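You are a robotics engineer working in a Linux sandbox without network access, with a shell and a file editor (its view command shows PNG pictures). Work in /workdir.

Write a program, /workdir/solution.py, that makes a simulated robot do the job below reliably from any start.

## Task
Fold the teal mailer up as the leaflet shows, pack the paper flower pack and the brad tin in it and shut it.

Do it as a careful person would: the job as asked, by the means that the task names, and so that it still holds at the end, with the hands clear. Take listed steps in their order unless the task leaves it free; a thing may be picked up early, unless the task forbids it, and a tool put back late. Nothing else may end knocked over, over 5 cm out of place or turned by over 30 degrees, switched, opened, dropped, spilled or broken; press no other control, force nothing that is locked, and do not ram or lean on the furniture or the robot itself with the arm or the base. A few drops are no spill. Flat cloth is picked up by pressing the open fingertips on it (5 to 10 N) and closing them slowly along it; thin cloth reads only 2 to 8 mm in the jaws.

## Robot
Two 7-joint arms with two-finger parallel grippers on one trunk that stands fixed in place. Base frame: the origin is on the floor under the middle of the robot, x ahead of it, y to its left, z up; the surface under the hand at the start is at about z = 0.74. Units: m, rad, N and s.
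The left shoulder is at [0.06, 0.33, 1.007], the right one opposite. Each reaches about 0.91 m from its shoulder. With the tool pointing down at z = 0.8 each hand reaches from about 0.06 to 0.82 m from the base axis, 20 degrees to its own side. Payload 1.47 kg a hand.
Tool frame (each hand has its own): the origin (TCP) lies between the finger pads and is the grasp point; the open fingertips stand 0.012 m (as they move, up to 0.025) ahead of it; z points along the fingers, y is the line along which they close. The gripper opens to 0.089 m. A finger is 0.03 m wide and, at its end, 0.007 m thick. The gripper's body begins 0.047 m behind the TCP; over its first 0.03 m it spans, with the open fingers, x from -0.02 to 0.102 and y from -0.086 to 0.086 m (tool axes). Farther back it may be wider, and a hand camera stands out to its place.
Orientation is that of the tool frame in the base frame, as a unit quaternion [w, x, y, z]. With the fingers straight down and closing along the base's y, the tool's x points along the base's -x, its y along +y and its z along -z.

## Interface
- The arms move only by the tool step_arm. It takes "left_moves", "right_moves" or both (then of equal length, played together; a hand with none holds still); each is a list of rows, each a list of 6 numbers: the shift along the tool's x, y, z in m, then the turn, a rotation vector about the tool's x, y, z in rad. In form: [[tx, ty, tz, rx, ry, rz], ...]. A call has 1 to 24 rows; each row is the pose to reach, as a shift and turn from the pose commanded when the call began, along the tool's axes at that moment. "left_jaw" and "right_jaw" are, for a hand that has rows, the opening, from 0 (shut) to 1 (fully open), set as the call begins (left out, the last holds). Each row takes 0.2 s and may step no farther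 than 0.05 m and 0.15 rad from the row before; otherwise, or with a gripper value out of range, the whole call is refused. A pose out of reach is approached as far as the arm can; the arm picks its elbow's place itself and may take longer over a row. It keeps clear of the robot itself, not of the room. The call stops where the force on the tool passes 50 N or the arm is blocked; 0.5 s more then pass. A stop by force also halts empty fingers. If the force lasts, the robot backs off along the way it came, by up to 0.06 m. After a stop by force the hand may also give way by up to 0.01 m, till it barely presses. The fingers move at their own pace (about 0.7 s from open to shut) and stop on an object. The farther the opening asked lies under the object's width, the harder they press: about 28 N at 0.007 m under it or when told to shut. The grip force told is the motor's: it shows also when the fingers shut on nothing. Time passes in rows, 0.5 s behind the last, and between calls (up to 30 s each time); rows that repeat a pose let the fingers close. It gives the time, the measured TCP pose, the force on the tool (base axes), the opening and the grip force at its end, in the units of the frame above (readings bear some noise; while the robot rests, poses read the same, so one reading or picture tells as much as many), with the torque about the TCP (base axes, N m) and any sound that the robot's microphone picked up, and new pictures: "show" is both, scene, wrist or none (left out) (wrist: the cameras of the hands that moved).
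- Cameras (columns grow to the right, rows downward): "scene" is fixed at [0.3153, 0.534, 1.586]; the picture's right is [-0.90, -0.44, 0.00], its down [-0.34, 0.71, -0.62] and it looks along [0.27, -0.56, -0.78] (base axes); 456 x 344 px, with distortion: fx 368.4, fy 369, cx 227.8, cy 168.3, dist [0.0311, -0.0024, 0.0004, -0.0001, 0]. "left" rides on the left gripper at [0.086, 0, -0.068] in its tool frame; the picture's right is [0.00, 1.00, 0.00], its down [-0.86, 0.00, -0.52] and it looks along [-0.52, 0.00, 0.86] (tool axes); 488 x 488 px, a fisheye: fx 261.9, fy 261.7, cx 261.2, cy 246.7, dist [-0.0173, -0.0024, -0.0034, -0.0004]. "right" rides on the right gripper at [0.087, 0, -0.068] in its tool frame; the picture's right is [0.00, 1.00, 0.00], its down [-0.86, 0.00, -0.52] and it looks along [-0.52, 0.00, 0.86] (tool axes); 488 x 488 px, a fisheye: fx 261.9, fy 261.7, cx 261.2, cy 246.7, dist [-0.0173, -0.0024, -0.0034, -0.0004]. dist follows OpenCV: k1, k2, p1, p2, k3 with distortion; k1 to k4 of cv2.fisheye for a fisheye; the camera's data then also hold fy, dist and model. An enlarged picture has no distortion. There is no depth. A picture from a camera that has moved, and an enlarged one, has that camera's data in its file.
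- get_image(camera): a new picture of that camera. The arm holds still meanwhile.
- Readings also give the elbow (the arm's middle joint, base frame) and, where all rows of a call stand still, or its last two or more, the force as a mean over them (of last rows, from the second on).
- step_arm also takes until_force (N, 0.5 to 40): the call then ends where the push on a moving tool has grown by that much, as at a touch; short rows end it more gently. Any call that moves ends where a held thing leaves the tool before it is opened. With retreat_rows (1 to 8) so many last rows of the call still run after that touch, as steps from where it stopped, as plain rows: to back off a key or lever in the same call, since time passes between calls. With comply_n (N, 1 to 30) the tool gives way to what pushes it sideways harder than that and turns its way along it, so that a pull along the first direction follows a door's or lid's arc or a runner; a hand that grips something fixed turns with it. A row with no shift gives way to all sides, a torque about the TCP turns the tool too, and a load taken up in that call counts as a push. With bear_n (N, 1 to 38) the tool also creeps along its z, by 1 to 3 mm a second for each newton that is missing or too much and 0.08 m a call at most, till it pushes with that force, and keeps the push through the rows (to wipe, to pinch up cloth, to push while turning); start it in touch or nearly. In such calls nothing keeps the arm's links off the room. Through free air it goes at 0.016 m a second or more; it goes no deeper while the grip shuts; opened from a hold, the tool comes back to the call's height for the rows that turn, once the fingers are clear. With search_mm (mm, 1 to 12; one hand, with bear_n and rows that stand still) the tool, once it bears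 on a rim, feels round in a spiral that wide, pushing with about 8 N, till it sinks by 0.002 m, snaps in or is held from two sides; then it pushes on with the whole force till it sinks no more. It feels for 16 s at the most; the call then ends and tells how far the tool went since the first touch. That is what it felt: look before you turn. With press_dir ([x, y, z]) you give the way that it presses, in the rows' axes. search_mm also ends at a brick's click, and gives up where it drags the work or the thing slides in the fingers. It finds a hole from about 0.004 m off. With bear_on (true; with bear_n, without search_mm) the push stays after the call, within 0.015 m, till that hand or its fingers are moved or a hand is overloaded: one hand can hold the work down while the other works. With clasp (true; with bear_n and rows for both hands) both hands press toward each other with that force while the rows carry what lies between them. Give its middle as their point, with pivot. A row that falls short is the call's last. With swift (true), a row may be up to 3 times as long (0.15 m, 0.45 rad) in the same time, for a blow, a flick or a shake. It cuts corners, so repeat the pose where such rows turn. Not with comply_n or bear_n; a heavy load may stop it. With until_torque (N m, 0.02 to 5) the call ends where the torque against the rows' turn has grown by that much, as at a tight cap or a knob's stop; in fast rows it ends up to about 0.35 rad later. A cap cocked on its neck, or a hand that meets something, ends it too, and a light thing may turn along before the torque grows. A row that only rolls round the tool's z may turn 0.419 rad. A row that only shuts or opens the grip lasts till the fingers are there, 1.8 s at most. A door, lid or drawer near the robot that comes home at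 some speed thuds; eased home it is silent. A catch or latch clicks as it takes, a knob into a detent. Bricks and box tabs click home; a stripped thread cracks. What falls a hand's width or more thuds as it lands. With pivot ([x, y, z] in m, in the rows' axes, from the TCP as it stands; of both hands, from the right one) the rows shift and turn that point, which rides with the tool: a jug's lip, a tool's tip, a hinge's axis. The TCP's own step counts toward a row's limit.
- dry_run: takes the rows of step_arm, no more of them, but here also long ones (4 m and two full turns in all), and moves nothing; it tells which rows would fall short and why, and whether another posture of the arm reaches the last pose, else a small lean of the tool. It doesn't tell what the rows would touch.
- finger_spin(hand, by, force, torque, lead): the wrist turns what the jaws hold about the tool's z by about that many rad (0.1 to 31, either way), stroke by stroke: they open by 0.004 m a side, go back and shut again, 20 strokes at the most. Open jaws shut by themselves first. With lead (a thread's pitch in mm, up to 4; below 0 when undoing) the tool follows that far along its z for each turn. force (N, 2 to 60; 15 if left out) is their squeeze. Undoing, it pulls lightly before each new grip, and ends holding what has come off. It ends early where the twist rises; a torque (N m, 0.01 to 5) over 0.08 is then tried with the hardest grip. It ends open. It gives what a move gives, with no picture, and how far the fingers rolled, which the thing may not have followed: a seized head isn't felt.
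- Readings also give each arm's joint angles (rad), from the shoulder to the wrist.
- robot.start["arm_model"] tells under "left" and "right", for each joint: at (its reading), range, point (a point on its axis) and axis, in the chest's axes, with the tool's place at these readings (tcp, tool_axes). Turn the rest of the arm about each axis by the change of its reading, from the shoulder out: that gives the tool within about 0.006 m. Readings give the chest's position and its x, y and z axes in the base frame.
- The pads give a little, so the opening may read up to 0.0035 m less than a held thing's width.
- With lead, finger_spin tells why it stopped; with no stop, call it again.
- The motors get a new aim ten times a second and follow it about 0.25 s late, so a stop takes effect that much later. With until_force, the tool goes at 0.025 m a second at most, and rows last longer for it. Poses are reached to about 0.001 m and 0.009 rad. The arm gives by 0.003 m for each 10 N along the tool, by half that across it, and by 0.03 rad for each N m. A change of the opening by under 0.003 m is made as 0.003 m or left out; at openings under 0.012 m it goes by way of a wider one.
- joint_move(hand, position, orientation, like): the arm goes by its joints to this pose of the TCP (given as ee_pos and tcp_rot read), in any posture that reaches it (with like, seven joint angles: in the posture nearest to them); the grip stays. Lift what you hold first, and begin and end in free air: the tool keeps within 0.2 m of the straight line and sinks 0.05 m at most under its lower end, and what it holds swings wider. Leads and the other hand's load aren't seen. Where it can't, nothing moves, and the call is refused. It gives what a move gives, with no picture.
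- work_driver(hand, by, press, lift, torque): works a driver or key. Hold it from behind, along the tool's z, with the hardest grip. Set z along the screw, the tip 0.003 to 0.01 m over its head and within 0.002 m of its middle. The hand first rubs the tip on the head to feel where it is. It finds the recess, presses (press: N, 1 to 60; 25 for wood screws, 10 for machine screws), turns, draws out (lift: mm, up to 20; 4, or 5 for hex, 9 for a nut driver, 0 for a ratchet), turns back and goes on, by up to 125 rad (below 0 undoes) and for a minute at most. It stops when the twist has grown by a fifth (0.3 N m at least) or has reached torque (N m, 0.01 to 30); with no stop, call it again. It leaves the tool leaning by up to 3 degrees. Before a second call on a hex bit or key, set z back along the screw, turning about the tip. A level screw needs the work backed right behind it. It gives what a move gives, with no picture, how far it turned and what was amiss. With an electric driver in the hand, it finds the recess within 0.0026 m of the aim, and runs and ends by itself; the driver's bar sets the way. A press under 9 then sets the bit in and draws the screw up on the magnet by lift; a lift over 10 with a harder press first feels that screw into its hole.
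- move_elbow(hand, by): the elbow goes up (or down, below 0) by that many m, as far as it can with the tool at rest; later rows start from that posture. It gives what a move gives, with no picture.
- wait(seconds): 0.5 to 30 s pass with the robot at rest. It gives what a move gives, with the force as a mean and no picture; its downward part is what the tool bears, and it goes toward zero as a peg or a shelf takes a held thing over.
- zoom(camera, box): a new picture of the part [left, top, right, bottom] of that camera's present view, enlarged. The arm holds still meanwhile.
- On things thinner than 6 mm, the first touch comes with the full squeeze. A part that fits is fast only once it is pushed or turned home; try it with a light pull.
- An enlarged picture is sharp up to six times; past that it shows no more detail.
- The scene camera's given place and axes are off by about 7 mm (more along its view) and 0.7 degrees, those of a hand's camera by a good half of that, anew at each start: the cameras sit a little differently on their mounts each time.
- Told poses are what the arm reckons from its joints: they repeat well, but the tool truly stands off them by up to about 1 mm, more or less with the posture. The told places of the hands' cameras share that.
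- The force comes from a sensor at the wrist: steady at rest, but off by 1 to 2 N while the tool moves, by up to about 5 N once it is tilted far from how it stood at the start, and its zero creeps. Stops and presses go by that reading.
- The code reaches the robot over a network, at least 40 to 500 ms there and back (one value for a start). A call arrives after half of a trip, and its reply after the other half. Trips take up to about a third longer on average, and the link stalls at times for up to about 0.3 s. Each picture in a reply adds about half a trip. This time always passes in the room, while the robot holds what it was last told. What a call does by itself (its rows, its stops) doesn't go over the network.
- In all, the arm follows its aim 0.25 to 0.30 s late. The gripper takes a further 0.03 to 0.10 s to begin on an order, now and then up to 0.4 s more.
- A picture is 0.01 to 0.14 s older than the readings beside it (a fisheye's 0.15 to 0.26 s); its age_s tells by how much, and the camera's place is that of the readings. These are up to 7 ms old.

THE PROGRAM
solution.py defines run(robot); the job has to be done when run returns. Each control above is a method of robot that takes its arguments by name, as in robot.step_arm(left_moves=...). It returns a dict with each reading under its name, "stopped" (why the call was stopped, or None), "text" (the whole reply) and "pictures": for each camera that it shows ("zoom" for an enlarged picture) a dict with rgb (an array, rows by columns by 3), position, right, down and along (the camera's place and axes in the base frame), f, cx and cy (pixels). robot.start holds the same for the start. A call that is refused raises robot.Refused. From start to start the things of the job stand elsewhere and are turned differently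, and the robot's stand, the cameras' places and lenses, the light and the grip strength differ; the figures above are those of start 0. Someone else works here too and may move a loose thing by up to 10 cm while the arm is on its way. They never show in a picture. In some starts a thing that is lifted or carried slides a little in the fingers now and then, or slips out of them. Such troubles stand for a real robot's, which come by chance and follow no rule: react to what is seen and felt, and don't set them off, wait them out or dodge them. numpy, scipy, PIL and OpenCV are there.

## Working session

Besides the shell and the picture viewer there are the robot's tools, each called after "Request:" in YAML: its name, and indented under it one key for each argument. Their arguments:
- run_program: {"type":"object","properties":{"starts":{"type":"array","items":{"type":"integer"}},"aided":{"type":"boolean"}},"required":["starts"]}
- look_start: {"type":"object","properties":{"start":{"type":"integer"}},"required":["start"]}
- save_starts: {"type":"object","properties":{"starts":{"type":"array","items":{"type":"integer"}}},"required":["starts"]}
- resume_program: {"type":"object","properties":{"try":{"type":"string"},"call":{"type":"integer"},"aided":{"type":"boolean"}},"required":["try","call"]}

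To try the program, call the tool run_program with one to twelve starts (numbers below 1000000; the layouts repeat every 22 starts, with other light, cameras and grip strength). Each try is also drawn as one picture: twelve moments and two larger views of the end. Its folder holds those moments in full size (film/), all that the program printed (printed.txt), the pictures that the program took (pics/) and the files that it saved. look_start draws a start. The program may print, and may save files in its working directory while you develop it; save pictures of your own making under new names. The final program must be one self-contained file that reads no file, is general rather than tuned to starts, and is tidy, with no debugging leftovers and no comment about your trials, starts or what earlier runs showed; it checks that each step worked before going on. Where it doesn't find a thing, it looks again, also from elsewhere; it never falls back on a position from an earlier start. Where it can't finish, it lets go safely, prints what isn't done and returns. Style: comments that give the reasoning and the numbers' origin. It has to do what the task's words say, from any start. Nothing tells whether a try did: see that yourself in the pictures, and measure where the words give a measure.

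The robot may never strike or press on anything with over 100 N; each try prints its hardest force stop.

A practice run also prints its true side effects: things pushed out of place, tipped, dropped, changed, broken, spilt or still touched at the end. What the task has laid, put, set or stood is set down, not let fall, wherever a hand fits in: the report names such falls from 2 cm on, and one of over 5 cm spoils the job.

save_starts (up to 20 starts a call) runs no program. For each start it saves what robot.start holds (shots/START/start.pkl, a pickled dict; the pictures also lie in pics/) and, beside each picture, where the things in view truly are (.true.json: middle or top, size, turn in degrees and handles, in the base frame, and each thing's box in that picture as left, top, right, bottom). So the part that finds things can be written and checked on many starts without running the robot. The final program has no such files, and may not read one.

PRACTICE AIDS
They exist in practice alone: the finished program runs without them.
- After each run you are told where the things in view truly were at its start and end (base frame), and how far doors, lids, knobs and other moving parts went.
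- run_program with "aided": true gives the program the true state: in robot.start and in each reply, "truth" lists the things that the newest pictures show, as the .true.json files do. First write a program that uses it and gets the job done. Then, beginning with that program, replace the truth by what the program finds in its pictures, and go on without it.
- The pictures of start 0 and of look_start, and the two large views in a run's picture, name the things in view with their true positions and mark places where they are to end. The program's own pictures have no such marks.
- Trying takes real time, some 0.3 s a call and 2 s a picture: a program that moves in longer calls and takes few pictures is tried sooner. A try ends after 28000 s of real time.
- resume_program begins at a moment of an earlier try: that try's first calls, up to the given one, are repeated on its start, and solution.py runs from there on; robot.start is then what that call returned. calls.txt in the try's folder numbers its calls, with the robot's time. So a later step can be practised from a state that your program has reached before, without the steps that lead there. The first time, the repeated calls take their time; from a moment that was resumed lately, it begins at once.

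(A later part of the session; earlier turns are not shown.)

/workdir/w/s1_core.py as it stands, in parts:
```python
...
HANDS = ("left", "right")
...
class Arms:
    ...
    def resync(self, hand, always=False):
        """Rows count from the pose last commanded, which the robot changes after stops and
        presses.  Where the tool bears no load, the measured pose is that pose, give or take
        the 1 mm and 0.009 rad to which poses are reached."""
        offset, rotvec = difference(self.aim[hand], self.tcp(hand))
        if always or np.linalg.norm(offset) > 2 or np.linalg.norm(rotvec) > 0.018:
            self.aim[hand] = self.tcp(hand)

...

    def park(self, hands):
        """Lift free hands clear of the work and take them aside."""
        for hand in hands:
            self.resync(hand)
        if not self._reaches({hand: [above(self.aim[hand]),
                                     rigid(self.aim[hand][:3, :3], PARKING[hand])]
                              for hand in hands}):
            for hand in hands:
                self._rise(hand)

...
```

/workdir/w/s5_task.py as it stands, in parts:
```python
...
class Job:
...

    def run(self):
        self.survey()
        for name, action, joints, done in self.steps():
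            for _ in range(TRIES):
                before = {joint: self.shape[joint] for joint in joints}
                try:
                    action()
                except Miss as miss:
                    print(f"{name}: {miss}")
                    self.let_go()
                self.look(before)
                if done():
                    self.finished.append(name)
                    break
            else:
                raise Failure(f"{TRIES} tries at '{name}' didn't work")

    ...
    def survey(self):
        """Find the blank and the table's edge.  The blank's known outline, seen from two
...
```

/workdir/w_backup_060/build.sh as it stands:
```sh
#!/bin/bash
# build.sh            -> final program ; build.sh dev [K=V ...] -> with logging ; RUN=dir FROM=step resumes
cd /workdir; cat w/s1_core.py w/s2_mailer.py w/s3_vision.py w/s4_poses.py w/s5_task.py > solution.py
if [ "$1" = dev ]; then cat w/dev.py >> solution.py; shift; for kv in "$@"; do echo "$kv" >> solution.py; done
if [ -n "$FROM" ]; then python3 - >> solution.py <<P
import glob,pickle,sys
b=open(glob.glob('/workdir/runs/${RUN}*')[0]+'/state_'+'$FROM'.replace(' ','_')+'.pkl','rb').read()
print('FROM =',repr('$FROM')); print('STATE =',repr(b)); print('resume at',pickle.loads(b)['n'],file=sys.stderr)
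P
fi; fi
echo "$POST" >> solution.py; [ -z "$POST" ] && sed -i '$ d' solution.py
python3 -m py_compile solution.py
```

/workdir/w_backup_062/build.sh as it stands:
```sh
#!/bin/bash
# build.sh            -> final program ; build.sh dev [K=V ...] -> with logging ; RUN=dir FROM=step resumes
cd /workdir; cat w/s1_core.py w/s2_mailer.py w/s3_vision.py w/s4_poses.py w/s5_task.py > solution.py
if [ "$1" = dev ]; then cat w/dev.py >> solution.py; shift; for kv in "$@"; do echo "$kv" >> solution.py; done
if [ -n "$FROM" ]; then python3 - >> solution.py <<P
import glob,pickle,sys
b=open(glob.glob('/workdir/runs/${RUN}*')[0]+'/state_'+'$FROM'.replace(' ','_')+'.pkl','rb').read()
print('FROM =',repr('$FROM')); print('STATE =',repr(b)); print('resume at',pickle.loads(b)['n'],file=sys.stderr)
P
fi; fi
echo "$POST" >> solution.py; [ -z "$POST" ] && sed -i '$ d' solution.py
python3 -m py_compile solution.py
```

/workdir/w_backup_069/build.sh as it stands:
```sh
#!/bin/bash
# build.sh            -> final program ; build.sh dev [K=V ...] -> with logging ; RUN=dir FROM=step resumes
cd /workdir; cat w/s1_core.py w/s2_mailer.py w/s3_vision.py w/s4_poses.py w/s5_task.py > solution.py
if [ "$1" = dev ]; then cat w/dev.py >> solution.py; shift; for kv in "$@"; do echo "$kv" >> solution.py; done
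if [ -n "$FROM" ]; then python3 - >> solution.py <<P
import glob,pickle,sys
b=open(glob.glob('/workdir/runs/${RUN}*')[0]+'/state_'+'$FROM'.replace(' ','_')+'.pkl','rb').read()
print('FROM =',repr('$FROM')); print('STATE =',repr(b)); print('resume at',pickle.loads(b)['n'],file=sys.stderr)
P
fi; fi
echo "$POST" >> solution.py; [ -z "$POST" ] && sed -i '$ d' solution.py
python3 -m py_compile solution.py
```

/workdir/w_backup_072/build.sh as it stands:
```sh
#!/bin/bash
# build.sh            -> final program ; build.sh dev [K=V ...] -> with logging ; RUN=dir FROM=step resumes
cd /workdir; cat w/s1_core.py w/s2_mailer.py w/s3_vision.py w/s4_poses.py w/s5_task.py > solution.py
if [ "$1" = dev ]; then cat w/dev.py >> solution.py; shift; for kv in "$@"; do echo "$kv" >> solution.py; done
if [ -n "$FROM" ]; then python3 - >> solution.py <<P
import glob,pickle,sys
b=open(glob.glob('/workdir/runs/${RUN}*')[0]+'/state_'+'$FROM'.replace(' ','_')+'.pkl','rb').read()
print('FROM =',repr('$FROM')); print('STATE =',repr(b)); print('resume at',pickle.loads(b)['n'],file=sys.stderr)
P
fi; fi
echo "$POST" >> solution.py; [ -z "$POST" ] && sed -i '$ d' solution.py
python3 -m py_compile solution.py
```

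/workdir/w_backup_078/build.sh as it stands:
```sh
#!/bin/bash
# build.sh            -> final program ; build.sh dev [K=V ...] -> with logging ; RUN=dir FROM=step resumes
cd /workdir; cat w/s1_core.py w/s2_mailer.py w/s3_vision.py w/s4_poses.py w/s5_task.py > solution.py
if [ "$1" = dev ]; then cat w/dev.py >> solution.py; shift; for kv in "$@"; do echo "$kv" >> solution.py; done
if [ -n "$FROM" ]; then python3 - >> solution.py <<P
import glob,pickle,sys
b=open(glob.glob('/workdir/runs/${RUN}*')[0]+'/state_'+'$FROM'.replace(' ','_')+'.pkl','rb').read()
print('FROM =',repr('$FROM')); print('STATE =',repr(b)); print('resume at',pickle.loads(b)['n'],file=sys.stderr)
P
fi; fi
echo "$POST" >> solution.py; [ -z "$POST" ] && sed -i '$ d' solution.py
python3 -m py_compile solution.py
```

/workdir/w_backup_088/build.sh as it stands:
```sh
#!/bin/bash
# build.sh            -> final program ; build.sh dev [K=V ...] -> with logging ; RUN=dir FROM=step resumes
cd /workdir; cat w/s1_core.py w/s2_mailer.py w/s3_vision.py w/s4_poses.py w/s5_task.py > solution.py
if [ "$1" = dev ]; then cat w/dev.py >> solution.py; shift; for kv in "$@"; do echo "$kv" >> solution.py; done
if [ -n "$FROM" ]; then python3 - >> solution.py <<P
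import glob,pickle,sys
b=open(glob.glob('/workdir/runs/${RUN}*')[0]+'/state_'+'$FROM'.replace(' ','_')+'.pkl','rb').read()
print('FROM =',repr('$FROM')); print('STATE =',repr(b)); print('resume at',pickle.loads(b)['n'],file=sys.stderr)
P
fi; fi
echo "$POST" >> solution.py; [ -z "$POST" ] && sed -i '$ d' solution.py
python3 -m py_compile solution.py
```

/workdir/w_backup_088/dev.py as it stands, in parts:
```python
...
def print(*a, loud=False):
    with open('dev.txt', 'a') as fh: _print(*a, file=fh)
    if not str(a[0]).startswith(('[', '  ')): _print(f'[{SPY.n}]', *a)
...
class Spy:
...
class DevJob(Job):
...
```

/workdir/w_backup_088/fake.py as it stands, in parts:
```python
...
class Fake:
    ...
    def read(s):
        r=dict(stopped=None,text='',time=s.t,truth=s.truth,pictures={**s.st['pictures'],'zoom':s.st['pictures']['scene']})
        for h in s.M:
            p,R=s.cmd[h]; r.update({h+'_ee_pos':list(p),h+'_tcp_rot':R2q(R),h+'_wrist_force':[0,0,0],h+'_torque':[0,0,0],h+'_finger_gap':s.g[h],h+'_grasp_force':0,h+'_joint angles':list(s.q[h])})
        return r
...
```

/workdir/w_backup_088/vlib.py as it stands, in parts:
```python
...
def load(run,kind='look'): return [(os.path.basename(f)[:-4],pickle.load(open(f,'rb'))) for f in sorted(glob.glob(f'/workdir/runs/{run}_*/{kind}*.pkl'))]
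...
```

View /workdir/w/end_093s.png

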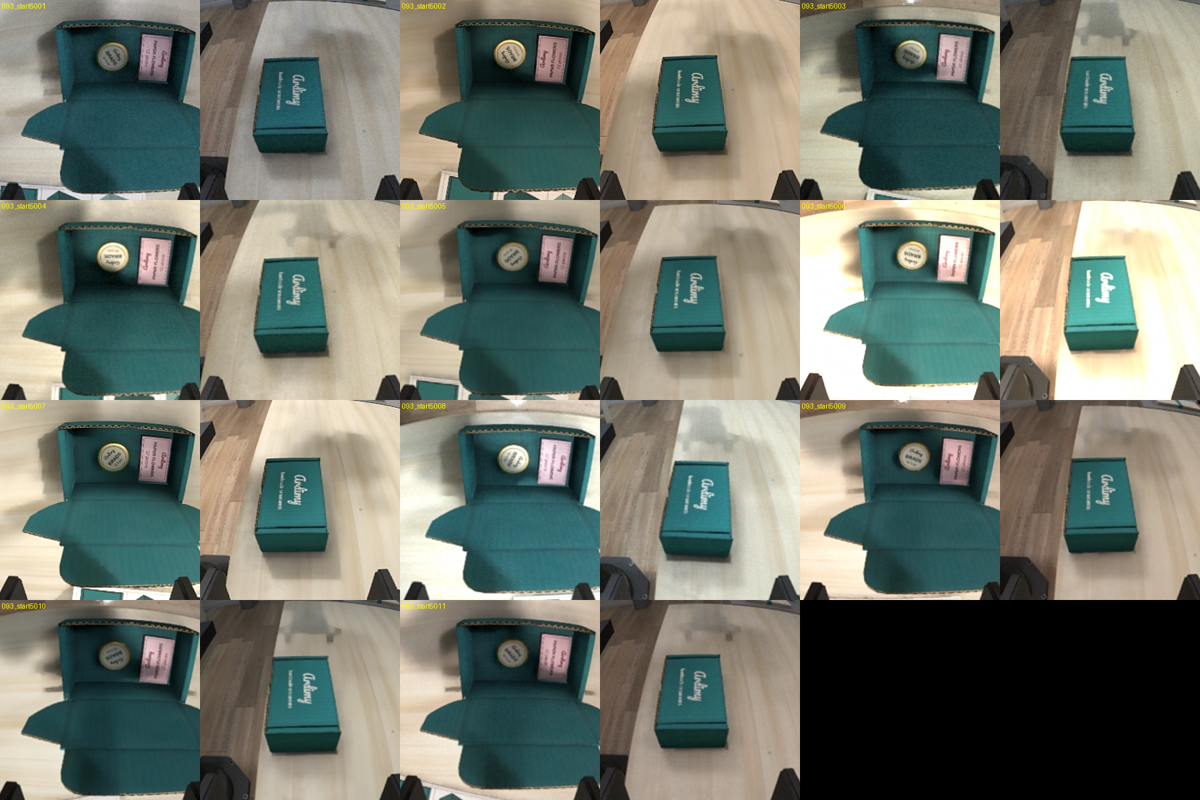

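View /workdir/runs/093_start5008/film.png

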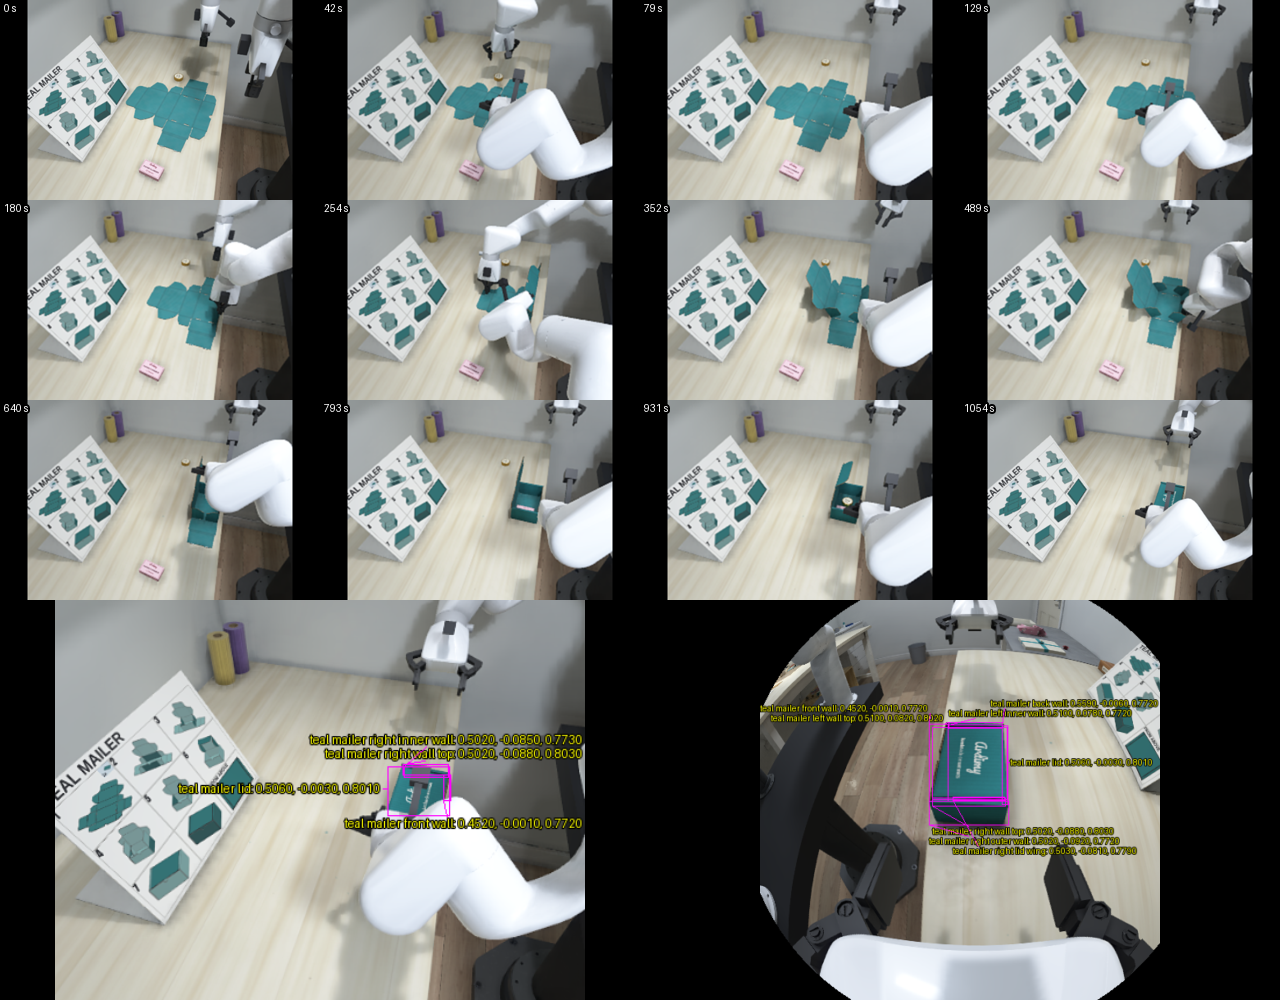

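Request:
save_starts:
  starts: [5008,4018,3008,5009,5010]

```text
shots/5008: start.pkl, pics/000_scene.true.json, pics/000_right.true.json, pics/000_left.true.json
shots/4018: start.pkl, pics/000_scene.true.json, pics/000_right.true.json, pics/000_left.true.json
shots/3008: start.pkl, pics/000_scene.true.json, pics/000_right.true.json, pics/000_left.true.json
shots/5009: start.pkl, pics/000_scene.true.json, pics/000_right.true.json, pics/000_left.true.json
shots/5010: start.pkl, pics/000_scene.true.json, pics/000_right.true.json, pics/000_left.true.json
```

```bash
cd /workdir && python3 - <<'P'
import pickle,glob,numpy as np
rows=[]
for f in glob.glob('shots/*/start.pkl'):
    s=pickle.load(open(f,'rb')); n=int(f.split('/')[1])
    rows.append((n,s))
print(len(rows))
for n,s in sorted(rows,key=lambda r:r[1]['right_elbow'][1])[:8]+[r for r in rows if r[0] in(5008,4018,3008)]:
    print(n,n%22,'R',np.round(s['right_ee_pos'],2),np.round(s['right_elbow'],2),np.round(s['right_joint angles'],2),'| L',np.round(s['left_elbow'],2))
for h in('left','right'):
    E=np.array([s[h+'_elbow'] for n,s in rows]);P=np.array([s[h+'_ee_pos'] for n,s in rows]);Q=np.array([s[h+'_joint angles'] for n,s in rows])
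    print(h,'elbow',E.min(0),E.max(0),'tcp',P.min(0),P.max(0),'\n q',Q.min(0),Q.max(0))
P
grep -l "blocked" runs/0[6-9]*/printed.txt
```

```text
27
11 11 R [ 0.38 -0.26  1.06] [ 0.04 -0.51  1.24] [ 1.27 -0.77 -0.72  2.22 -0.48  1.56 -2.43] | L [0.07 0.32 1.3 ]
4 4 R [ 0.38 -0.26  1.08] [ 0.05 -0.51  1.25] [ 1.3  -0.76 -0.71  2.15 -0.47  1.61 -2.43] | L [0.11 0.32 1.3 ]
3008 16 R [ 0.39 -0.26  1.08] [ 0.05 -0.5   1.25] [ 1.3  -0.74 -0.72  2.14 -0.46  1.6  -2.42] | L [0.05 0.36 1.3 ]
15 15 R [ 0.46 -0.35  1.02] [ 0.05 -0.47  1.27] [ 1.18 -0.58 -0.98  2.14 -0.48  1.38 -2.76] | L [0.07 0.32 1.3 ]
7 7 R [ 0.42 -0.19  1.08] [ 0.08 -0.45  1.28] [ 1.42 -0.51 -0.81  2.02 -0.37  1.5  -2.44] | L [0.08 0.32 1.3 ]
5008 14 R [ 0.57 -0.18  0.98] [ 0.24 -0.44  1.22] [-0.83  0.76  1.5   1.71 -0.76  1.42 -2.35] | L [0.03 0.41 1.29]
8 8 R [ 0.49 -0.22  1.  ] [ 0.12 -0.44  1.27] [ 1.68 -0.48 -1.23  2.06 -0.47  1.28 -2.51] | L [0.04 0.36 1.3 ]
5010 16 R [ 0.46 -0.26  0.99] [ 0.08 -0.44  1.28] [ 1.31 -0.44 -0.99  2.2  -0.39  1.22 -2.63] | L [0.04 0.41 1.29]
5008 14 R [ 0.57 -0.18  0.98] [ 0.24 -0.44  1.22] [-0.83  0.76  1.5   1.71 -0.76  1.42 -2.35] | L [0.03 0.41 1.29]
3008 16 R [ 0.39 -0.26  1.08] [ 0.05 -0.5   1.25] [ 1.3  -0.74 -0.72  2.14 -0.46  1.6  -2.42] | L [0.05 0.36 1.3 ]
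4018 14 R [ 0.44 -0.14  1.04] [ 0.09 -0.39  1.3 ] [ 1.46 -0.3  -0.87  2.01 -0.24  1.34 -2.48] | L [0.02 0.38 1.3 ]
left elbow [0.008 0.274 1.227] [0.1689 0.502  1.3048] tcp [ 0.3081 -0.001   0.9734] [0.5514 0.6457 1.0837] 
 q [-0.969 -0.752 -1.41   1.663 -0.742  1.11  -2.854] [1.885 0.164 0.236 2.218 0.037 1.531 2.492]
right elbow [-0.0461 -0.5091  1.2181] [ 0.2361 -0.1859  1.304 ] tcp [ 0.2493 -0.6326  0.975 ] [ 0.6144 -0.094   1.0826] 
 q [-1.593 -0.773 -1.234  1.583 -0.764  1.127 -2.763] [1.684 0.756 1.503 2.421 0.433 1.609 2.772]
runs/093_start5008/printed.txt
```

Request:
save_starts:
  starts: [6001,6002,6003,6004,6005,6006,6007,6008,6009,6010,6011,6012,6013,6014,6015,6016,6017,6018,6019,6020]

```text
shots/6001: start.pkl, pics/000_scene.true.json, pics/000_right.true.json, pics/000_left.true.json
shots/6002: start.pkl, pics/000_scene.true.json, pics/000_right.true.json, pics/000_left.true.json
shots/6003: start.pkl, pics/000_scene.true.json, pics/000_right.true.json, pics/000_left.true.json
shots/6004: start.pkl, pics/000_scene.true.json, pics/000_right.true.json, pics/000_left.true.json
shots/6005: start.pkl, pics/000_scene.true.json, pics/000_right.true.json, pics/000_left.true.json
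shots/6006: start.pkl, pics/000_scene.true.json, pics/000_right.true.json, pics/000_left.true.json
shots/6007: start.pkl, pics/000_scene.true.json, pics/000_right.true.json, pics/000_left.true.json
shots/6008: start.pkl, pics/000_scene.true.json, pics/000_right.true.json, pics/000_left.true.json
shots/6009: start.pkl, pics/000_scene.true.json, pics/000_right.true.json, pics/000_left.true.json
shots/6010: start.pkl, pics/000_scene.true.json, pics/000_right.true.json, pics/000_left.true.json
shots/6011: start.pkl, pics/000_scene.true.json, pics/000_right.true.json, pics/000_left.true.json
shots/6012: start.pkl, pics/000_scene.true.json, pics/000_right.true.json, pics/000_left.true.json
shots/6013: start.pkl, pics/000_scene.true.json, pics/000_right.true.json, pics/000_left.true.json
shots/6014: start.pkl, pics/000_scene.true.json, pics/000_right.true.json, pics/000_left.true.json
shots/6015: start.pkl, pics/000_scene.true.json, pics/000_right.true.json, pics/000_left.true.json
shots/6016: start.pkl, pics/000_scene.true.json, pics/000_right.true.json, pics/000_left.true.json
shots/6017: start.pkl, pics/000_scene.true.json, pics/000_right.true.json, pics/000_left.true.json
shots/6018: start.pkl, pics/000_scene.true.json, pics/000_right.true.json, pics/000_left.true.json
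shots/6019: start.pkl, pics/000_scene.true.json, pics/000_right.true.json, pics/000_left.true.json
shots/6020: start.pkl, pics/000_scene.true.json, pics/000_right.true.json, pics/000_left.true.json
```

Request:
save_starts:
  starts: [6021,6022,6023,6024,6025,6026,6027,6028,6029,6030,6031,6032,6033,6034,6035,6036,6037,6038,6039,6040]

```text
shots/6021: start.pkl, pics/000_scene.true.json, pics/000_right.true.json, pics/000_left.true.json
shots/6022: start.pkl, pics/000_scene.true.json, pics/000_right.true.json, pics/000_left.true.json
shots/6023: start.pkl, pics/000_scene.true.json, pics/000_right.true.json, pics/000_left.true.json
shots/6024: start.pkl, pics/000_scene.true.json, pics/000_right.true.json, pics/000_left.true.json
shots/6025: start.pkl, pics/000_scene.true.json, pics/000_right.true.json, pics/000_left.true.json
shots/6026: start.pkl, pics/000_scene.true.json, pics/000_right.true.json, pics/000_left.true.json
shots/6027: start.pkl, pics/000_scene.true.json, pics/000_right.true.json, pics/000_left.true.json
shots/6028: start.pkl, pics/000_scene.true.json, pics/000_right.true.json, pics/000_left.true.json
shots/6029: start.pkl, pics/000_scene.true.json, pics/000_right.true.json, pics/000_left.true.json
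shots/6030: start.pkl, pics/000_scene.true.json, pics/000_right.true.json, pics/000_left.true.json
shots/6031: start.pkl, pics/000_scene.true.json, pics/000_right.true.json, pics/000_left.true.json
shots/6032: start.pkl, pics/000_scene.true.json, pics/000_right.true.json, pics/000_left.true.json
shots/6033: start.pkl, pics/000_scene.true.json, pics/000_right.true.json, pics/000_left.true.json
shots/6034: start.pkl, pics/000_scene.true.json, pics/000_right.true.json, pics/000_left.true.json
shots/6035: start.pkl, pics/000_scene.true.json, pics/000_right.true.json, pics/000_left.true.json
shots/6036: start.pkl, pics/000_scene.true.json, pics/000_right.true.json, pics/000_left.true.json
shots/6037: start.pkl, pics/000_scene.true.json, pics/000_right.true.json, pics/000_left.true.json
shots/6038: start.pkl, pics/000_scene.true.json, pics/000_right.true.json, pics/000_left.true.json
shots/6039: start.pkl, pics/000_scene.true.json, pics/000_right.true.json, pics/000_left.true.json
shots/6040: start.pkl, pics/000_scene.true.json, pics/000_right.true.json, pics/000_left.true.json
```

```bash
cd /workdir && python3 - <<'P'
import pickle,glob,numpy as np
rows=[(int(f.split('/')[1]),pickle.load(open(f,'rb'))) for f in glob.glob('shots/*/start.pkl')]
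print(len(rows))
for h in('right','left'):
  print(h)
  sel=[r for r in rows if r[1][h+'_joint angles'][1]>0.1 or r[1][h+'_elbow'][2]<1.245 or abs(r[1][h+'_ee_pos'][1])>.5 or r[1][h+'_joint angles'][6]>0]
  for n,s in sorted(sel,key=lambda r:r[1][h+'_elbow'][2])[:12]:
    print(n,n%22,np.round(s[h+'_ee_pos'],2),np.round(s[h+'_elbow'],2),np.round(s[h+'_joint angles'],2))
print(min((np.linalg.norm(np.array(s['left_ee_pos'])-s['right_ee_pos']).round(2),n) for n,s in rows))
P
```

```text
67
right
5008 14 [ 0.57 -0.18  0.98] [ 0.24 -0.44  1.22] [-0.83  0.76  1.5   1.71 -0.76  1.42 -2.35]
6014 8 [ 0.6  -0.27  1.  ] [ 0.22 -0.46  1.22] [-0.94  0.71  1.46  1.62 -0.71  1.46 -2.57]
6009 3 [ 0.37 -0.28  1.08] [ 0.04 -0.52  1.23] [ 1.27 -0.84 -0.69  2.19 -0.5   1.65 -2.42]
11 11 [ 0.38 -0.26  1.06] [ 0.04 -0.51  1.24] [ 1.27 -0.77 -0.72  2.22 -0.48  1.56 -2.43]
14 14 [ 0.61 -0.2   0.98] [ 0.22 -0.36  1.26] [-0.46  0.45  0.85  1.58 -0.35  1.27 -2.69]
6031 3 [ 0.43 -0.31  1.02] [ 0.03 -0.17  1.26] [-1.13 -0.67  0.91  2.2   0.52  1.42  2.71]
17 17 [ 0.38 -0.38  1.06] [ 0.   -0.19  1.26] [-0.99 -0.69  0.6   2.25  0.37  1.49  2.61]
6020 14 [ 0.29 -0.51  1.07] [-0.01 -0.21  1.27] [-0.96 -0.65  0.22  2.29  0.13  1.49  2.34]
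6008 2 [ 0.25 -0.55  1.02] [-0.   -0.21  1.27] [-1.04 -0.65  0.13  2.46  0.08  1.32  2.18]
2 2 [ 0.25 -0.55  1.03] [-0.05 -0.25  1.27] [-0.71 -0.65 -0.12  2.42 -0.07  1.37  2.35]
5009 15 [ 0.52 -0.35  0.98] [ 0.11 -0.22  1.28] [-1.59 -0.41  1.39  2.05  0.43  1.2   2.76]
21 21 [ 0.44 -0.38  1.  ] [ 0.04 -0.24  1.29] [-1.01 -0.44  0.74  2.24  0.31  1.25  2.73]
left
9 9 [0.55 0.32 1.02] [0.17 0.5  1.23] [ 1.88 -0.75 -1.41  1.77 -0.74  1.53 -2.57]
10 10 [0.55 0.33 1.01] [0.16 0.5  1.23] [ 1.83 -0.74 -1.41  1.82 -0.73  1.49 -2.6 ]
6022 16 [0.56 0.19 0.98] [0.21 0.44 1.24] [ 2.24 -0.66 -1.63  1.77 -0.67  1.38 -2.4 ]
6009 3 [0.53 0.1  1.01] [0.16 0.3  1.29] [ 0.06  0.19  0.44  1.72 -0.08  1.26 -2.62]
21 21 [ 0.46 -0.    0.99] [0.14 0.27 1.29] [ 0.47  0.16  0.24  1.79 -0.04  1.19 -2.42]
12 12 [0.47 0.64 1.  ] [0.13 0.38 1.29] [-0.59  0.14 -0.05  1.78  0.01  1.22  2.49]
6018 12 [0.47 0.64 1.  ] [0.13 0.38 1.29] [-0.59  0.14 -0.06  1.78  0.01  1.22  2.49]
16 16 [0.47 0.65 0.99] [0.13 0.39 1.29] [-0.61  0.14 -0.06  1.8   0.01  1.21  2.48]
6007 1 [0.47 0.64 1.03] [0.14 0.38 1.29] [-0.43  0.13 -0.23  1.71  0.03  1.3   2.47]
1 1 [0.47 0.64 1.05] [0.14 0.38 1.29] [-0.43  0.13 -0.24  1.66  0.03  1.35  2.47]
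6027 21 [0.46 0.02 1.06] [0.13 0.28 1.29] [ 0.42  0.11  0.25  1.63 -0.03  1.4  -2.46]
6012 6 [0.31 0.64 0.99] [0.02 0.34 1.3 ] [-0.44 -0.27 -0.42  2.23 -0.12  1.16  2.34]
(np.float64(0.29), 6032)
```

```bash
cd /workdir && python3 - <<'P'
def sub(path, old, new):
    s = open(path).read()
    assert s.count(old) == 1, (path, s.count(old), old)
    open(path, 'w').write(s.replace(old, new))
sub('w/s1_core.py', '''    def park(self, hands):
''', '''    def raise_elbows(self):
        """A low elbow swings wide as its hand draws back, and the room is narrow.  At its highest
        it stands over the line from shoulder to wrist."""
        for hand in HANDS:
            self.reading = self.robot.move_elbow(hand=hand, by=0.15)
            self.resync(hand)

    def park(self, hands):
''')
sub('w/s5_task.py', '''    def run(self):
        self.survey()
''', '''    def run(self):
        self.arms.raise_elbows()
        self.survey()
''')
P
cat > w/p_elbow.py <<'P'
def run(robot):
    global SPY
    SPY = Spy(robot); job = SPY.job = DevJob(SPY)
    job.arms.raise_elbows(); r = job.arms.reading
    print('  ', [(h, r[h + '_elbow'], r[h + '_joint angles']) for h in HANDS], r['text'][:600])
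    job.survey()
P
w/build.sh dev; cat w/p_elbow.py >> solution.py
```

```text
(no output)
```

Request:
run_program:
  starts: [5008,6014,6022,6031]
  aided: false

```text
start 5008: the program ran to its end; ended at 22 s after 16 calls; force stops 0; side effects: none; picture: runs/097_start5008/film.png
truly, at the start (base frame, m): teal mailer middle [0.595, 0.042, 0.741], turned -96.0 degrees; paper flower pack middle [0.651, 0.362, 0.749], turned 169.0 degrees; teal mailer inside top [0.599, 0.041, 0.743], turned -96.0 degrees; brad tin middle [0.676, -0.166, 0.749], turned -83.0 degrees; teal mailer right inner wall middle [0.574, -0.143, 0.741], turned to 0.0 degrees (shut 90.0, open 0.0); teal mailer right wall top middle [0.578, -0.11, 0.741], turned to 0.0 degrees (shut 90.0, open 0.0); teal mailer right outer wall middle [0.582, -0.077, 0.741], turned to -0.0 degrees (shut 90.0, open 0.0); teal mailer right back ear middle [0.665, -0.075, 0.741], turned to 0.0 degrees (shut 90.0, open 0.0); teal mailer right front ear middle [0.501, -0.057, 0.741], turned to -0.0 degrees (shut 90.0, open 0.0); teal mailer right lid wing middle [0.749, -0.075, 0.741], turned to 0.0 degrees (shut 90.0, open 0.0); teal mailer back wall middle [0.678, 0.033, 0.741], turned to -0.0 degrees (shut 90.0, open 0.0); teal mailer front wall middle [0.511, 0.051, 0.741], turned to 0.0 degrees (shut 90.0, open 0.0); teal mailer lid middle [0.76, 0.023, 0.741], turned to -0.0 degrees (shut 90.0, open 0.0); teal mailer left front ear middle [0.524, 0.159, 0.741], turned to -0.0 degrees (shut 90.0, open 0.0); teal mailer left wall top middle [0.611, 0.194, 0.741], turned to 0.0 degrees (shut 90.0, open 0.0); teal mailer left inner wall middle [0.615, 0.227, 0.741], turned to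 0.0 degrees (shut 90.0, open 0.0)
truly, at the end (base frame, m): teal mailer middle [0.595, 0.042, 0.741], turned -96.0 degrees; paper flower pack middle [0.651, 0.362, 0.749], turned 169.0 degrees; teal mailer inside top [0.599, 0.041, 0.743], turned -96.0 degrees; brad tin middle [0.676, -0.166, 0.749], turned -83.0 degrees; teal mailer left front ear middle [0.524, 0.159, 0.741], turned to -0.0 degrees (shut 90.0, open 0.0); teal mailer right inner wall middle [0.574, -0.143, 0.741], turned to 0.0 degrees (shut 90.0, open 0.0); teal mailer left wall top middle [0.611, 0.194, 0.741], turned to 0.0 degrees (shut 90.0, open 0.0); teal mailer left inner wall middle [0.615, 0.227, 0.741], turned to 0.0 degrees (shut 90.0, open 0.0); teal mailer left outer wall middle [0.608, 0.16, 0.741], turned to -0.0 degrees (shut 90.0, open 0.0); teal mailer right wall top middle [0.578, -0.11, 0.741], turned to 0.0 degrees (shut 90.0, open 0.0); teal mailer right outer wall middle [0.582, -0.077, 0.741], turned to -0.0 degrees (shut 90.0, open 0.0); teal mailer right front ear middle [0.501, -0.057, 0.741], turned to -0.0 degrees (shut 90.0, open 0.0); teal mailer front wall middle [0.511, 0.051, 0.741], turned to 0.0 degrees (shut 90.0, open 0.0); teal mailer left back ear middle [0.689, 0.14, 0.741], turned to 0.0 degrees (shut 90.0, open 0.0); teal mailer right back ear middle [0.665, -0.075, 0.741], turned to 0.0 degrees (shut 90.0, open 0.0); teal mailer back wall middle [0.678, 0.033, 0.741], turned to -0.0 degrees (shut 90.0, open 0.0)
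truly, parts that move: teal mailer right inner wall turns from 90 (shut) to 0 (open) degrees: 0 at the start, 0 to 0 on the way, 0 at the end; teal mailer right wall top turns from 90 (shut) to 0 (open) degrees: 0 at the start, 0 to 0 on the way, 0 at the end; teal mailer right outer wall turns from 90 (shut) to 0 (open) degrees: -0 at the start, -0 to -0 on the way, -0 at the end; teal mailer right back ear turns from 90 (shut) to 0 (open) degrees: 0 at the start, 0 to 0 on the way, 0 at the end; teal mailer right front ear turns from 90 (shut) to 0 (open) degrees: -0 at the start, -0 to -0 on the way, -0 at the end; teal mailer right lid wing turns from 90 (shut) to 0 (open) degrees: 0 at the start, 0 to 0 on the way, 0 at the end; teal mailer back wall turns from 90 (shut) to 0 (open) degrees: -0 at the start, -0 to -0 on the way, -0 at the end; teal mailer front wall turns from 90 (shut) to 0 (open) degrees: 0 at the start, 0 to 0 on the way, 0 at the end

start 6014: the program ran to its end; ended at 21 s after 16 calls; force stops 0; side effects: none; picture: runs/097_start6014/film.png
truly, at the start (base frame, m): teal mailer middle [0.51, -0.024, 0.741], turned -82.0 degrees; paper flower pack middle [0.509, 0.353, 0.749], turned -17.0 degrees; teal mailer inside top [0.514, -0.024, 0.743], turned -82.0 degrees; brad tin middle [0.579, -0.311, 0.749], turned 151.0 degrees; teal mailer right inner wall middle [0.535, -0.209, 0.741], turned to 0.0 degrees (shut 90.0, open 0.0); teal mailer right wall top middle [0.53, -0.176, 0.741], turned to 0.0 degrees (shut 90.0, open 0.0); teal mailer right outer wall middle [0.526, -0.142, 0.741], turned to -0.0 degrees (shut 90.0, open 0.0); teal mailer right back ear middle [0.606, -0.121, 0.741], turned to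 0.0 degrees (shut 90.0, open 0.0); teal mailer right lid wing middle [0.688, -0.1, 0.741], turned to 0.0 degrees (shut 90.0, open 0.0); teal mailer right front ear middle [0.442, -0.143, 0.741], turned to -0.0 degrees (shut 90.0, open 0.0); teal mailer left inner wall middle [0.485, 0.16, 0.741], turned to 0.0 degrees (shut 90.0, open 0.0); teal mailer left wall top middle [0.49, 0.127, 0.741], turned to 0.0 degrees (shut 90.0, open 0.0); teal mailer left front ear middle [0.414, 0.072, 0.741], turned to -0.0 degrees (shut 90.0, open 0.0); teal mailer left outer wall middle [0.494, 0.094, 0.741], turned to -0.0 degrees (shut 90.0, open 0.0); teal mailer back wall middle [0.593, -0.013, 0.741], turned to -0.0 degrees (shut 90.0, open 0.0); teal mailer left back ear middle [0.577, 0.094, 0.741], turned to 0.0 degrees (shut 90.0, open 0.0)
truly, at the end (base frame, m): teal mailer middle [0.51, -0.024, 0.741], turned -82.0 degrees; paper flower pack middle [0.509, 0.353, 0.749], turned -17.0 degrees; teal mailer inside top [0.514, -0.024, 0.743], turned -82.0 degrees; brad tin middle [0.579, -0.311, 0.749], turned 151.0 degrees; teal mailer right inner wall middle [0.535, -0.209, 0.741], turned to 0.0 degrees (shut 90.0, open 0.0); teal mailer right wall top middle [0.53, -0.176, 0.741], turned to 0.0 degrees (shut 90.0, open 0.0); teal mailer left inner wall middle [0.485, 0.16, 0.741], turned to 0.0 degrees (shut 90.0, open 0.0); teal mailer right outer wall middle [0.526, -0.142, 0.741], turned to -0.0 degrees (shut 90.0, open 0.0); teal mailer left wall top middle [0.49, 0.127, 0.741], turned to 0.0 degrees (shut 90.0, open 0.0); teal mailer right front ear middle [0.442, -0.143, 0.741], turned to -0.0 degrees (shut 90.0, open 0.0); teal mailer left outer wall middle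 [0.494, 0.094, 0.741], turned to -0.0 degrees (shut 90.0, open 0.0); teal mailer right back ear middle [0.606, -0.121, 0.741], turned to 0.0 degrees (shut 90.0, open 0.0); teal mailer left back ear middle [0.577, 0.094, 0.741], turned to 0.0 degrees (shut 90.0, open 0.0); teal mailer left front ear middle [0.414, 0.072, 0.741], turned to -0.0 degrees (shut 90.0, open 0.0); teal mailer left lid wing middle [0.662, 0.097, 0.741], turned to 0.0 degrees (shut 90.0, open 0.0); teal mailer front wall middle [0.427, -0.035, 0.741], turned to 0.0 degrees (shut 90.0, open 0.0)
truly, parts that move: teal mailer right inner wall turns from 90 (shut) to 0 (open) degrees: 0 at the start, 0 to 0 on the way, 0 at the end; teal mailer right wall top turns from 90 (shut) to 0 (open) degrees: 0 at the start, 0 to 0 on the way, 0 at the end; teal mailer right outer wall turns from 90 (shut) to 0 (open) degrees: -0 at the start, -0 to -0 on the way, -0 at the end; teal mailer right back ear turns from 90 (shut) to 0 (open) degrees: 0 at the start, 0 to 0 on the way, 0 at the end; teal mailer right lid wing turns from 90 (shut) to 0 (open) degrees: 0 at the start, 0 to 0 on the way, 0 at the end; teal mailer right front ear turns from 90 (shut) to 0 (open) degrees: -0 at the start, -0 to -0 on the way, -0 at the end; teal mailer left inner wall turns from 90 (shut) to 0 (open) degrees: 0 at the start, 0 to 0 on the way, 0 at the end; teal mailer left wall top turns from 90 (shut) to 0 (open) degrees: 0 at the start, 0 to 0 on the way, 0 at the end

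start 6022: the program ran to its end; ended at 24 s after 16 calls; force stops 0; side effects: none; picture: runs/097_start6022/film.png
truly, at the start (base frame, m): teal mailer middle [0.554, -0.067, 0.741], turned -101.0 degrees; paper flower pack middle [0.607, 0.25, 0.749], turned -109.0 degrees; teal mailer inside top [0.558, -0.068, 0.743], turned -101.0 degrees; brad tin middle [0.677, -0.317, 0.749], turned -123.0 degrees; teal mailer left inner wall middle [0.588, 0.116, 0.741], turned to 0.0 degrees (shut 90.0, open 0.0); teal mailer left wall top middle [0.582, 0.083, 0.741], turned to 0.0 degrees (shut 90.0, open 0.0); teal mailer left outer wall middle [0.576, 0.05, 0.741], turned to -0.0 degrees (shut 90.0, open 0.0); teal mailer left front ear middle [0.493, 0.055, 0.741], turned to -0.0 degrees (shut 90.0, open 0.0); teal mailer left back ear middle [0.655, 0.024, 0.741], turned to 0.0 degrees (shut 90.0, open 0.0); teal mailer front wall middle [0.471, -0.052, 0.741], turned to 0.0 degrees (shut 90.0, open 0.0); teal mailer left lid wing middle [0.736, -0.001, 0.741], turned to 0.0 degrees (shut 90.0, open 0.0); teal mailer right front ear middle [0.452, -0.159, 0.741], turned to -0.0 degrees (shut 90.0, open 0.0); teal mailer right inner wall middle [0.519, -0.25, 0.741], turned to 0.0 degrees (shut 90.0, open 0.0); teal mailer right wall top middle [0.525, -0.218, 0.741], turned to 0.0 degrees (shut 90.0, open 0.0); teal mailer back wall middle [0.636, -0.083, 0.741], turned to -0.0 degrees (shut 90.0, open 0.0); teal mailer right outer wall middle [0.532, -0.184, 0.741], turned to -0.0 degrees (shut 90.0, open 0.0)
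truly, at the end (base frame, m): teal mailer middle [0.554, -0.067, 0.741], turned -101.0 degrees; paper flower pack middle [0.607, 0.25, 0.749], turned -109.0 degrees; teal mailer inside top [0.558, -0.068, 0.743], turned -101.0 degrees; brad tin middle [0.677, -0.317, 0.749], turned -123.0 degrees; teal mailer right wall top middle [0.525, -0.218, 0.741], turned to 0.0 degrees (shut 90.0, open 0.0); teal mailer right inner wall middle [0.519, -0.25, 0.741], turned to 0.0 degrees (shut 90.0, open 0.0); teal mailer right outer wall middle [0.532, -0.184, 0.741], turned to -0.0 degrees (shut 90.0, open 0.0); teal mailer right front ear middle [0.452, -0.159, 0.741], turned to -0.0 degrees (shut 90.0, open 0.0); teal mailer right back ear middle [0.615, -0.189, 0.741], turned to 0.0 degrees (shut 90.0, open 0.0); teal mailer left inner wall middle [0.588, 0.116, 0.741], turned to 0.0 degrees (shut 90.0, open 0.0); teal mailer left wall top middle [0.582, 0.083, 0.741], turned to 0.0 degrees (shut 90.0, open 0.0); teal mailer left front ear middle [0.493, 0.055, 0.741], turned to -0.0 degrees (shut 90.0, open 0.0); teal mailer front wall middle [0.471, -0.052, 0.741], turned to 0.0 degrees (shut 90.0, open 0.0); teal mailer left outer wall middle [0.576, 0.05, 0.741], turned to -0.0 degrees (shut 90.0, open 0.0); teal mailer back wall middle [0.636, -0.083, 0.741], turned to -0.0 degrees (shut 90.0, open 0.0); teal mailer right lid wing middle [0.699, -0.196, 0.741], turned to 0.0 degrees (shut 90.0, open 0.0)
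truly, parts that move: teal mailer left inner wall turns from 90 (shut) to 0 (open) degrees: 0 at the start, 0 to 0 on the way, 0 at the end; teal mailer left wall top turns from 90 (shut) to 0 (open) degrees: 0 at the start, 0 to 0 on the way, 0 at the end; teal mailer left outer wall turns from 90 (shut) to 0 (open) degrees: -0 at the start, -0 to -0 on the way, -0 at the end; teal mailer left front ear turns from 90 (shut) to 0 (open) degrees: -0 at the start, -0 to -0 on the way, -0 at the end; teal mailer left back ear turns from 90 (shut) to 0 (open) degrees: 0 at the start, 0 to 0 on the way, 0 at the end; teal mailer front wall turns from 90 (shut) to 0 (open) degrees: 0 at the start, 0 to 0 on the way, 0 at the end; teal mailer left lid wing turns from 90 (shut) to 0 (open) degrees: 0 at the start, 0 to 0 on the way, 0 at the end; teal mailer right front ear turns from 90 (shut) to 0 (open) degrees: -0 at the start, -0 to -0 on the way, -0 at the end

start 6031: the program ran to its end; ended at 26 s after 17 calls; force stops 0; side effects: none; picture: runs/097_start6031/film.png
truly, at the start (base frame, m): teal mailer middle [0.556, -0.163, 0.741], turned -101.0 degrees; paper flower pack middle [0.634, 0.274, 0.749], turned -11.0 degrees; teal mailer inside top [0.56, -0.164, 0.743], turned -101.0 degrees; brad tin middle [0.655, -0.373, 0.749], turned 40.0 degrees; teal mailer right front ear middle [0.454, -0.254, 0.741], turned to -0.0 degrees (shut 90.0, open 0.0); teal mailer right inner wall middle [0.521, -0.346, 0.741], turned to 0.0 degrees (shut 90.0, open 0.0); teal mailer right wall top middle [0.527, -0.314, 0.741], turned to 0.0 degrees (shut 90.0, open 0.0); teal mailer right outer wall middle [0.533, -0.28, 0.741], turned to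 -0.0 degrees (shut 90.0, open 0.0); teal mailer front wall middle [0.474, -0.148, 0.741], turned to 0.0 degrees (shut 90.0, open 0.0); teal mailer right back ear middle [0.617, -0.285, 0.741], turned to 0.0 degrees (shut 90.0, open 0.0); teal mailer left front ear middle [0.495, -0.041, 0.741], turned to -0.0 degrees (shut 90.0, open 0.0); teal mailer back wall middle [0.639, -0.179, 0.741], turned to -0.0 degrees (shut 90.0, open 0.0); teal mailer right lid wing middle [0.701, -0.292, 0.741], turned to 0.0 degrees (shut 90.0, open 0.0); teal mailer left inner wall middle [0.591, 0.019, 0.741], turned to 0.0 degrees (shut 90.0, open 0.0); teal mailer left wall top middle [0.585, -0.013, 0.741], turned to 0.0 degrees (shut 90.0, open 0.0); teal mailer left outer wall middle [0.578, -0.046, 0.741], turned to -0.0 degrees (shut 90.0, open 0.0)
truly, at the end (base frame, m): teal mailer middle [0.556, -0.163, 0.741], turned -101.0 degrees; paper flower pack middle [0.634, 0.274, 0.749], turned -11.0 degrees; teal mailer inside top [0.56, -0.164, 0.743], turned -101.0 degrees; brad tin middle [0.655, -0.373, 0.749], turned 40.0 degrees; teal mailer right outer wall middle [0.533, -0.28, 0.741], turned to -0.0 degrees (shut 90.0, open 0.0); teal mailer right front ear middle [0.454, -0.254, 0.741], turned to -0.0 degrees (shut 90.0, open 0.0); teal mailer front wall middle [0.474, -0.148, 0.741], turned to 0.0 degrees (shut 90.0, open 0.0); teal mailer right wall top middle [0.527, -0.314, 0.741], turned to 0.0 degrees (shut 90.0, open 0.0); teal mailer right back ear middle [0.617, -0.285, 0.741], turned to 0.0 degrees (shut 90.0, open 0.0); teal mailer right inner wall middle [0.521, -0.346, 0.741], turned to 0.0 degrees (shut 90.0, open 0.0); teal mailer back wall middle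 [0.639, -0.179, 0.741], turned to -0.0 degrees (shut 90.0, open 0.0); teal mailer left front ear middle [0.495, -0.041, 0.741], turned to -0.0 degrees (shut 90.0, open 0.0); teal mailer left outer wall middle [0.578, -0.046, 0.741], turned to -0.0 degrees (shut 90.0, open 0.0); teal mailer right lid wing middle [0.701, -0.292, 0.741], turned to 0.0 degrees (shut 90.0, open 0.0); teal mailer left back ear middle [0.657, -0.072, 0.741], turned to 0.0 degrees (shut 90.0, open 0.0); teal mailer lid middle [0.719, -0.195, 0.741], turned to -0.0 degrees (shut 90.0, open 0.0)
truly, parts that move: teal mailer right front ear turns from 90 (shut) to 0 (open) degrees: -0 at the start, -0 to -0 on the way, -0 at the end; teal mailer right inner wall turns from 90 (shut) to 0 (open) degrees: 0 at the start, 0 to 0 on the way, 0 at the end; teal mailer right wall top turns from 90 (shut) to 0 (open) degrees: 0 at the start, 0 to 0 on the way, 0 at the end; teal mailer right outer wall turns from 90 (shut) to 0 (open) degrees: -0 at the start, -0 to -0 on the way, -0 at the end; teal mailer front wall turns from 90 (shut) to 0 (open) degrees: 0 at the start, 0 to 0 on the way, 0 at the end; teal mailer right back ear turns from 90 (shut) to 0 (open) degrees: 0 at the start, 0 to 0 on the way, 0 at the end; teal mailer left front ear turns from 90 (shut) to 0 (open) degrees: -0 at the start, -0 to -0 on the way, -0 at the end; teal mailer back wall turns from 90 (shut) to 0 (open) degrees: -0 at the start, -0 to -0 on the way, -0 at the end
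```

```bash
cd /workdir && for d in runs/094_*; do echo $d; head -1 $d/dev.txt | cut -c1-260; head -2 $d/log.txt | cut -c1-260; awk '{y=$(NF-1); if(y<0)y=-y; if(y>m[$2])m[$2]=y; if($1>2 && y>k[$2])k[$2]=y} END{print "max |elbow y| all/after:", m["left"],k["left"],m["right"],k["right"], "calls", $1}' $d/q.txt; done
```

```text
runs/094_*head: cannot open 'runs/094_*/dev.txt' for reading: No such file or directory
head: cannot open 'runs/094_*/log.txt' for reading: No such file or directory
awk: fatal: cannot open file `runs/094_*/q.txt' for reading: No such file or directory
```

```bash
cd /workdir && for d in runs/097_*; do echo $d; head -1 $d/dev.txt | cut -c1-220; head -2 $d/log.txt | cut -d'|' -f2- | cut -c1-200; awk '{y=$(NF-1); if(y<0)y=-y; if(y>m[$2])m[$2]=y} END{print "max |elbow y|:", m["left"],m["right"]}' $d/q.txt; done
```

```text
runs/097_start5008
   [('left', [0.013, 0.3759, 1.297], [0.595, -0.394, -0.23, 2.084, -0.086, 1.44, -2.742]), ('right', [0.1709, -0.3131, 1.283], [0.019, 0.215, 0.29, 1.763, -0.065, 1.171, -2.819])] time: 3.1
 left hand out of reach, approached as far as the arm can: row 1
 right hand out of reach, approached as far as the arm can: row 1
max |elbow y|: 0.38 0.35
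runs/097_start6014
   [('left', [0.017, 0.3811, 1.2968], [0.651, -0.393, -0.274, 2.152, -0.106, 1.37, -2.721]), ('right', [0.1789, -0.333, 1.28], [-0.157, 0.237, 0.304, 1.667, -0.073, 1.248, -2.981])] time: 2.8
 left hand out of reach, approached as far as the arm can: row 1
 right hand out of reach, approached as far as the arm can: row 1
max |elbow y|: 0.38 0.35
runs/097_start6022
   [('left', [0.1708, 0.358, 1.282], [2.485, -0.276, -2.101, 1.805, -0.253, 1.206, -2.681]), ('right', [-0.008, -0.409, 1.2859], [0.693, -0.52, -0.346, 2.169, -0.171, 1.466, -2.735])] time: 2.9
 left hand out of reach, approached as far as the arm can: row 1
 right hand out of reach, approached as far as the arm can: row 1
max |elbow y|: 0.36 0.41
runs/097_start6031
   [('left', [0.066, 0.325, 1.305], [0.705, -0.152, 0.005, 1.876, 0.0, 1.419, -2.429]), ('right', [0.0091, -0.2609, 1.292], [-0.614, -0.429, 0.553, 2.224, 0.229, 1.299, 2.974])] time: 2.2
 left hand out of reach, approached as far as the arm can: row 1
 right hand out of reach, approached as far as the arm can: row 1
max |elbow y|: 0.37 0.35
```

```bash
cd /workdir && w/build.sh && cp solution.py w/plain_098.py && awk 'length>100{print FILENAME": "FNR}' solution.py; diff w/plain_093.py solution.py
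```

```text
229a230,236
>     def raise_elbows(self):
>         """A low elbow swings wide as its hand draws back, and the room is narrow.  At its highest
>         it stands over the line from shoulder to wrist."""
>         for hand in HANDS:
>             self.reading = self.robot.move_elbow(hand=hand, by=0.15)
>             self.resync(hand)
> 
1021a1029
>         self.arms.raise_elbows()
```

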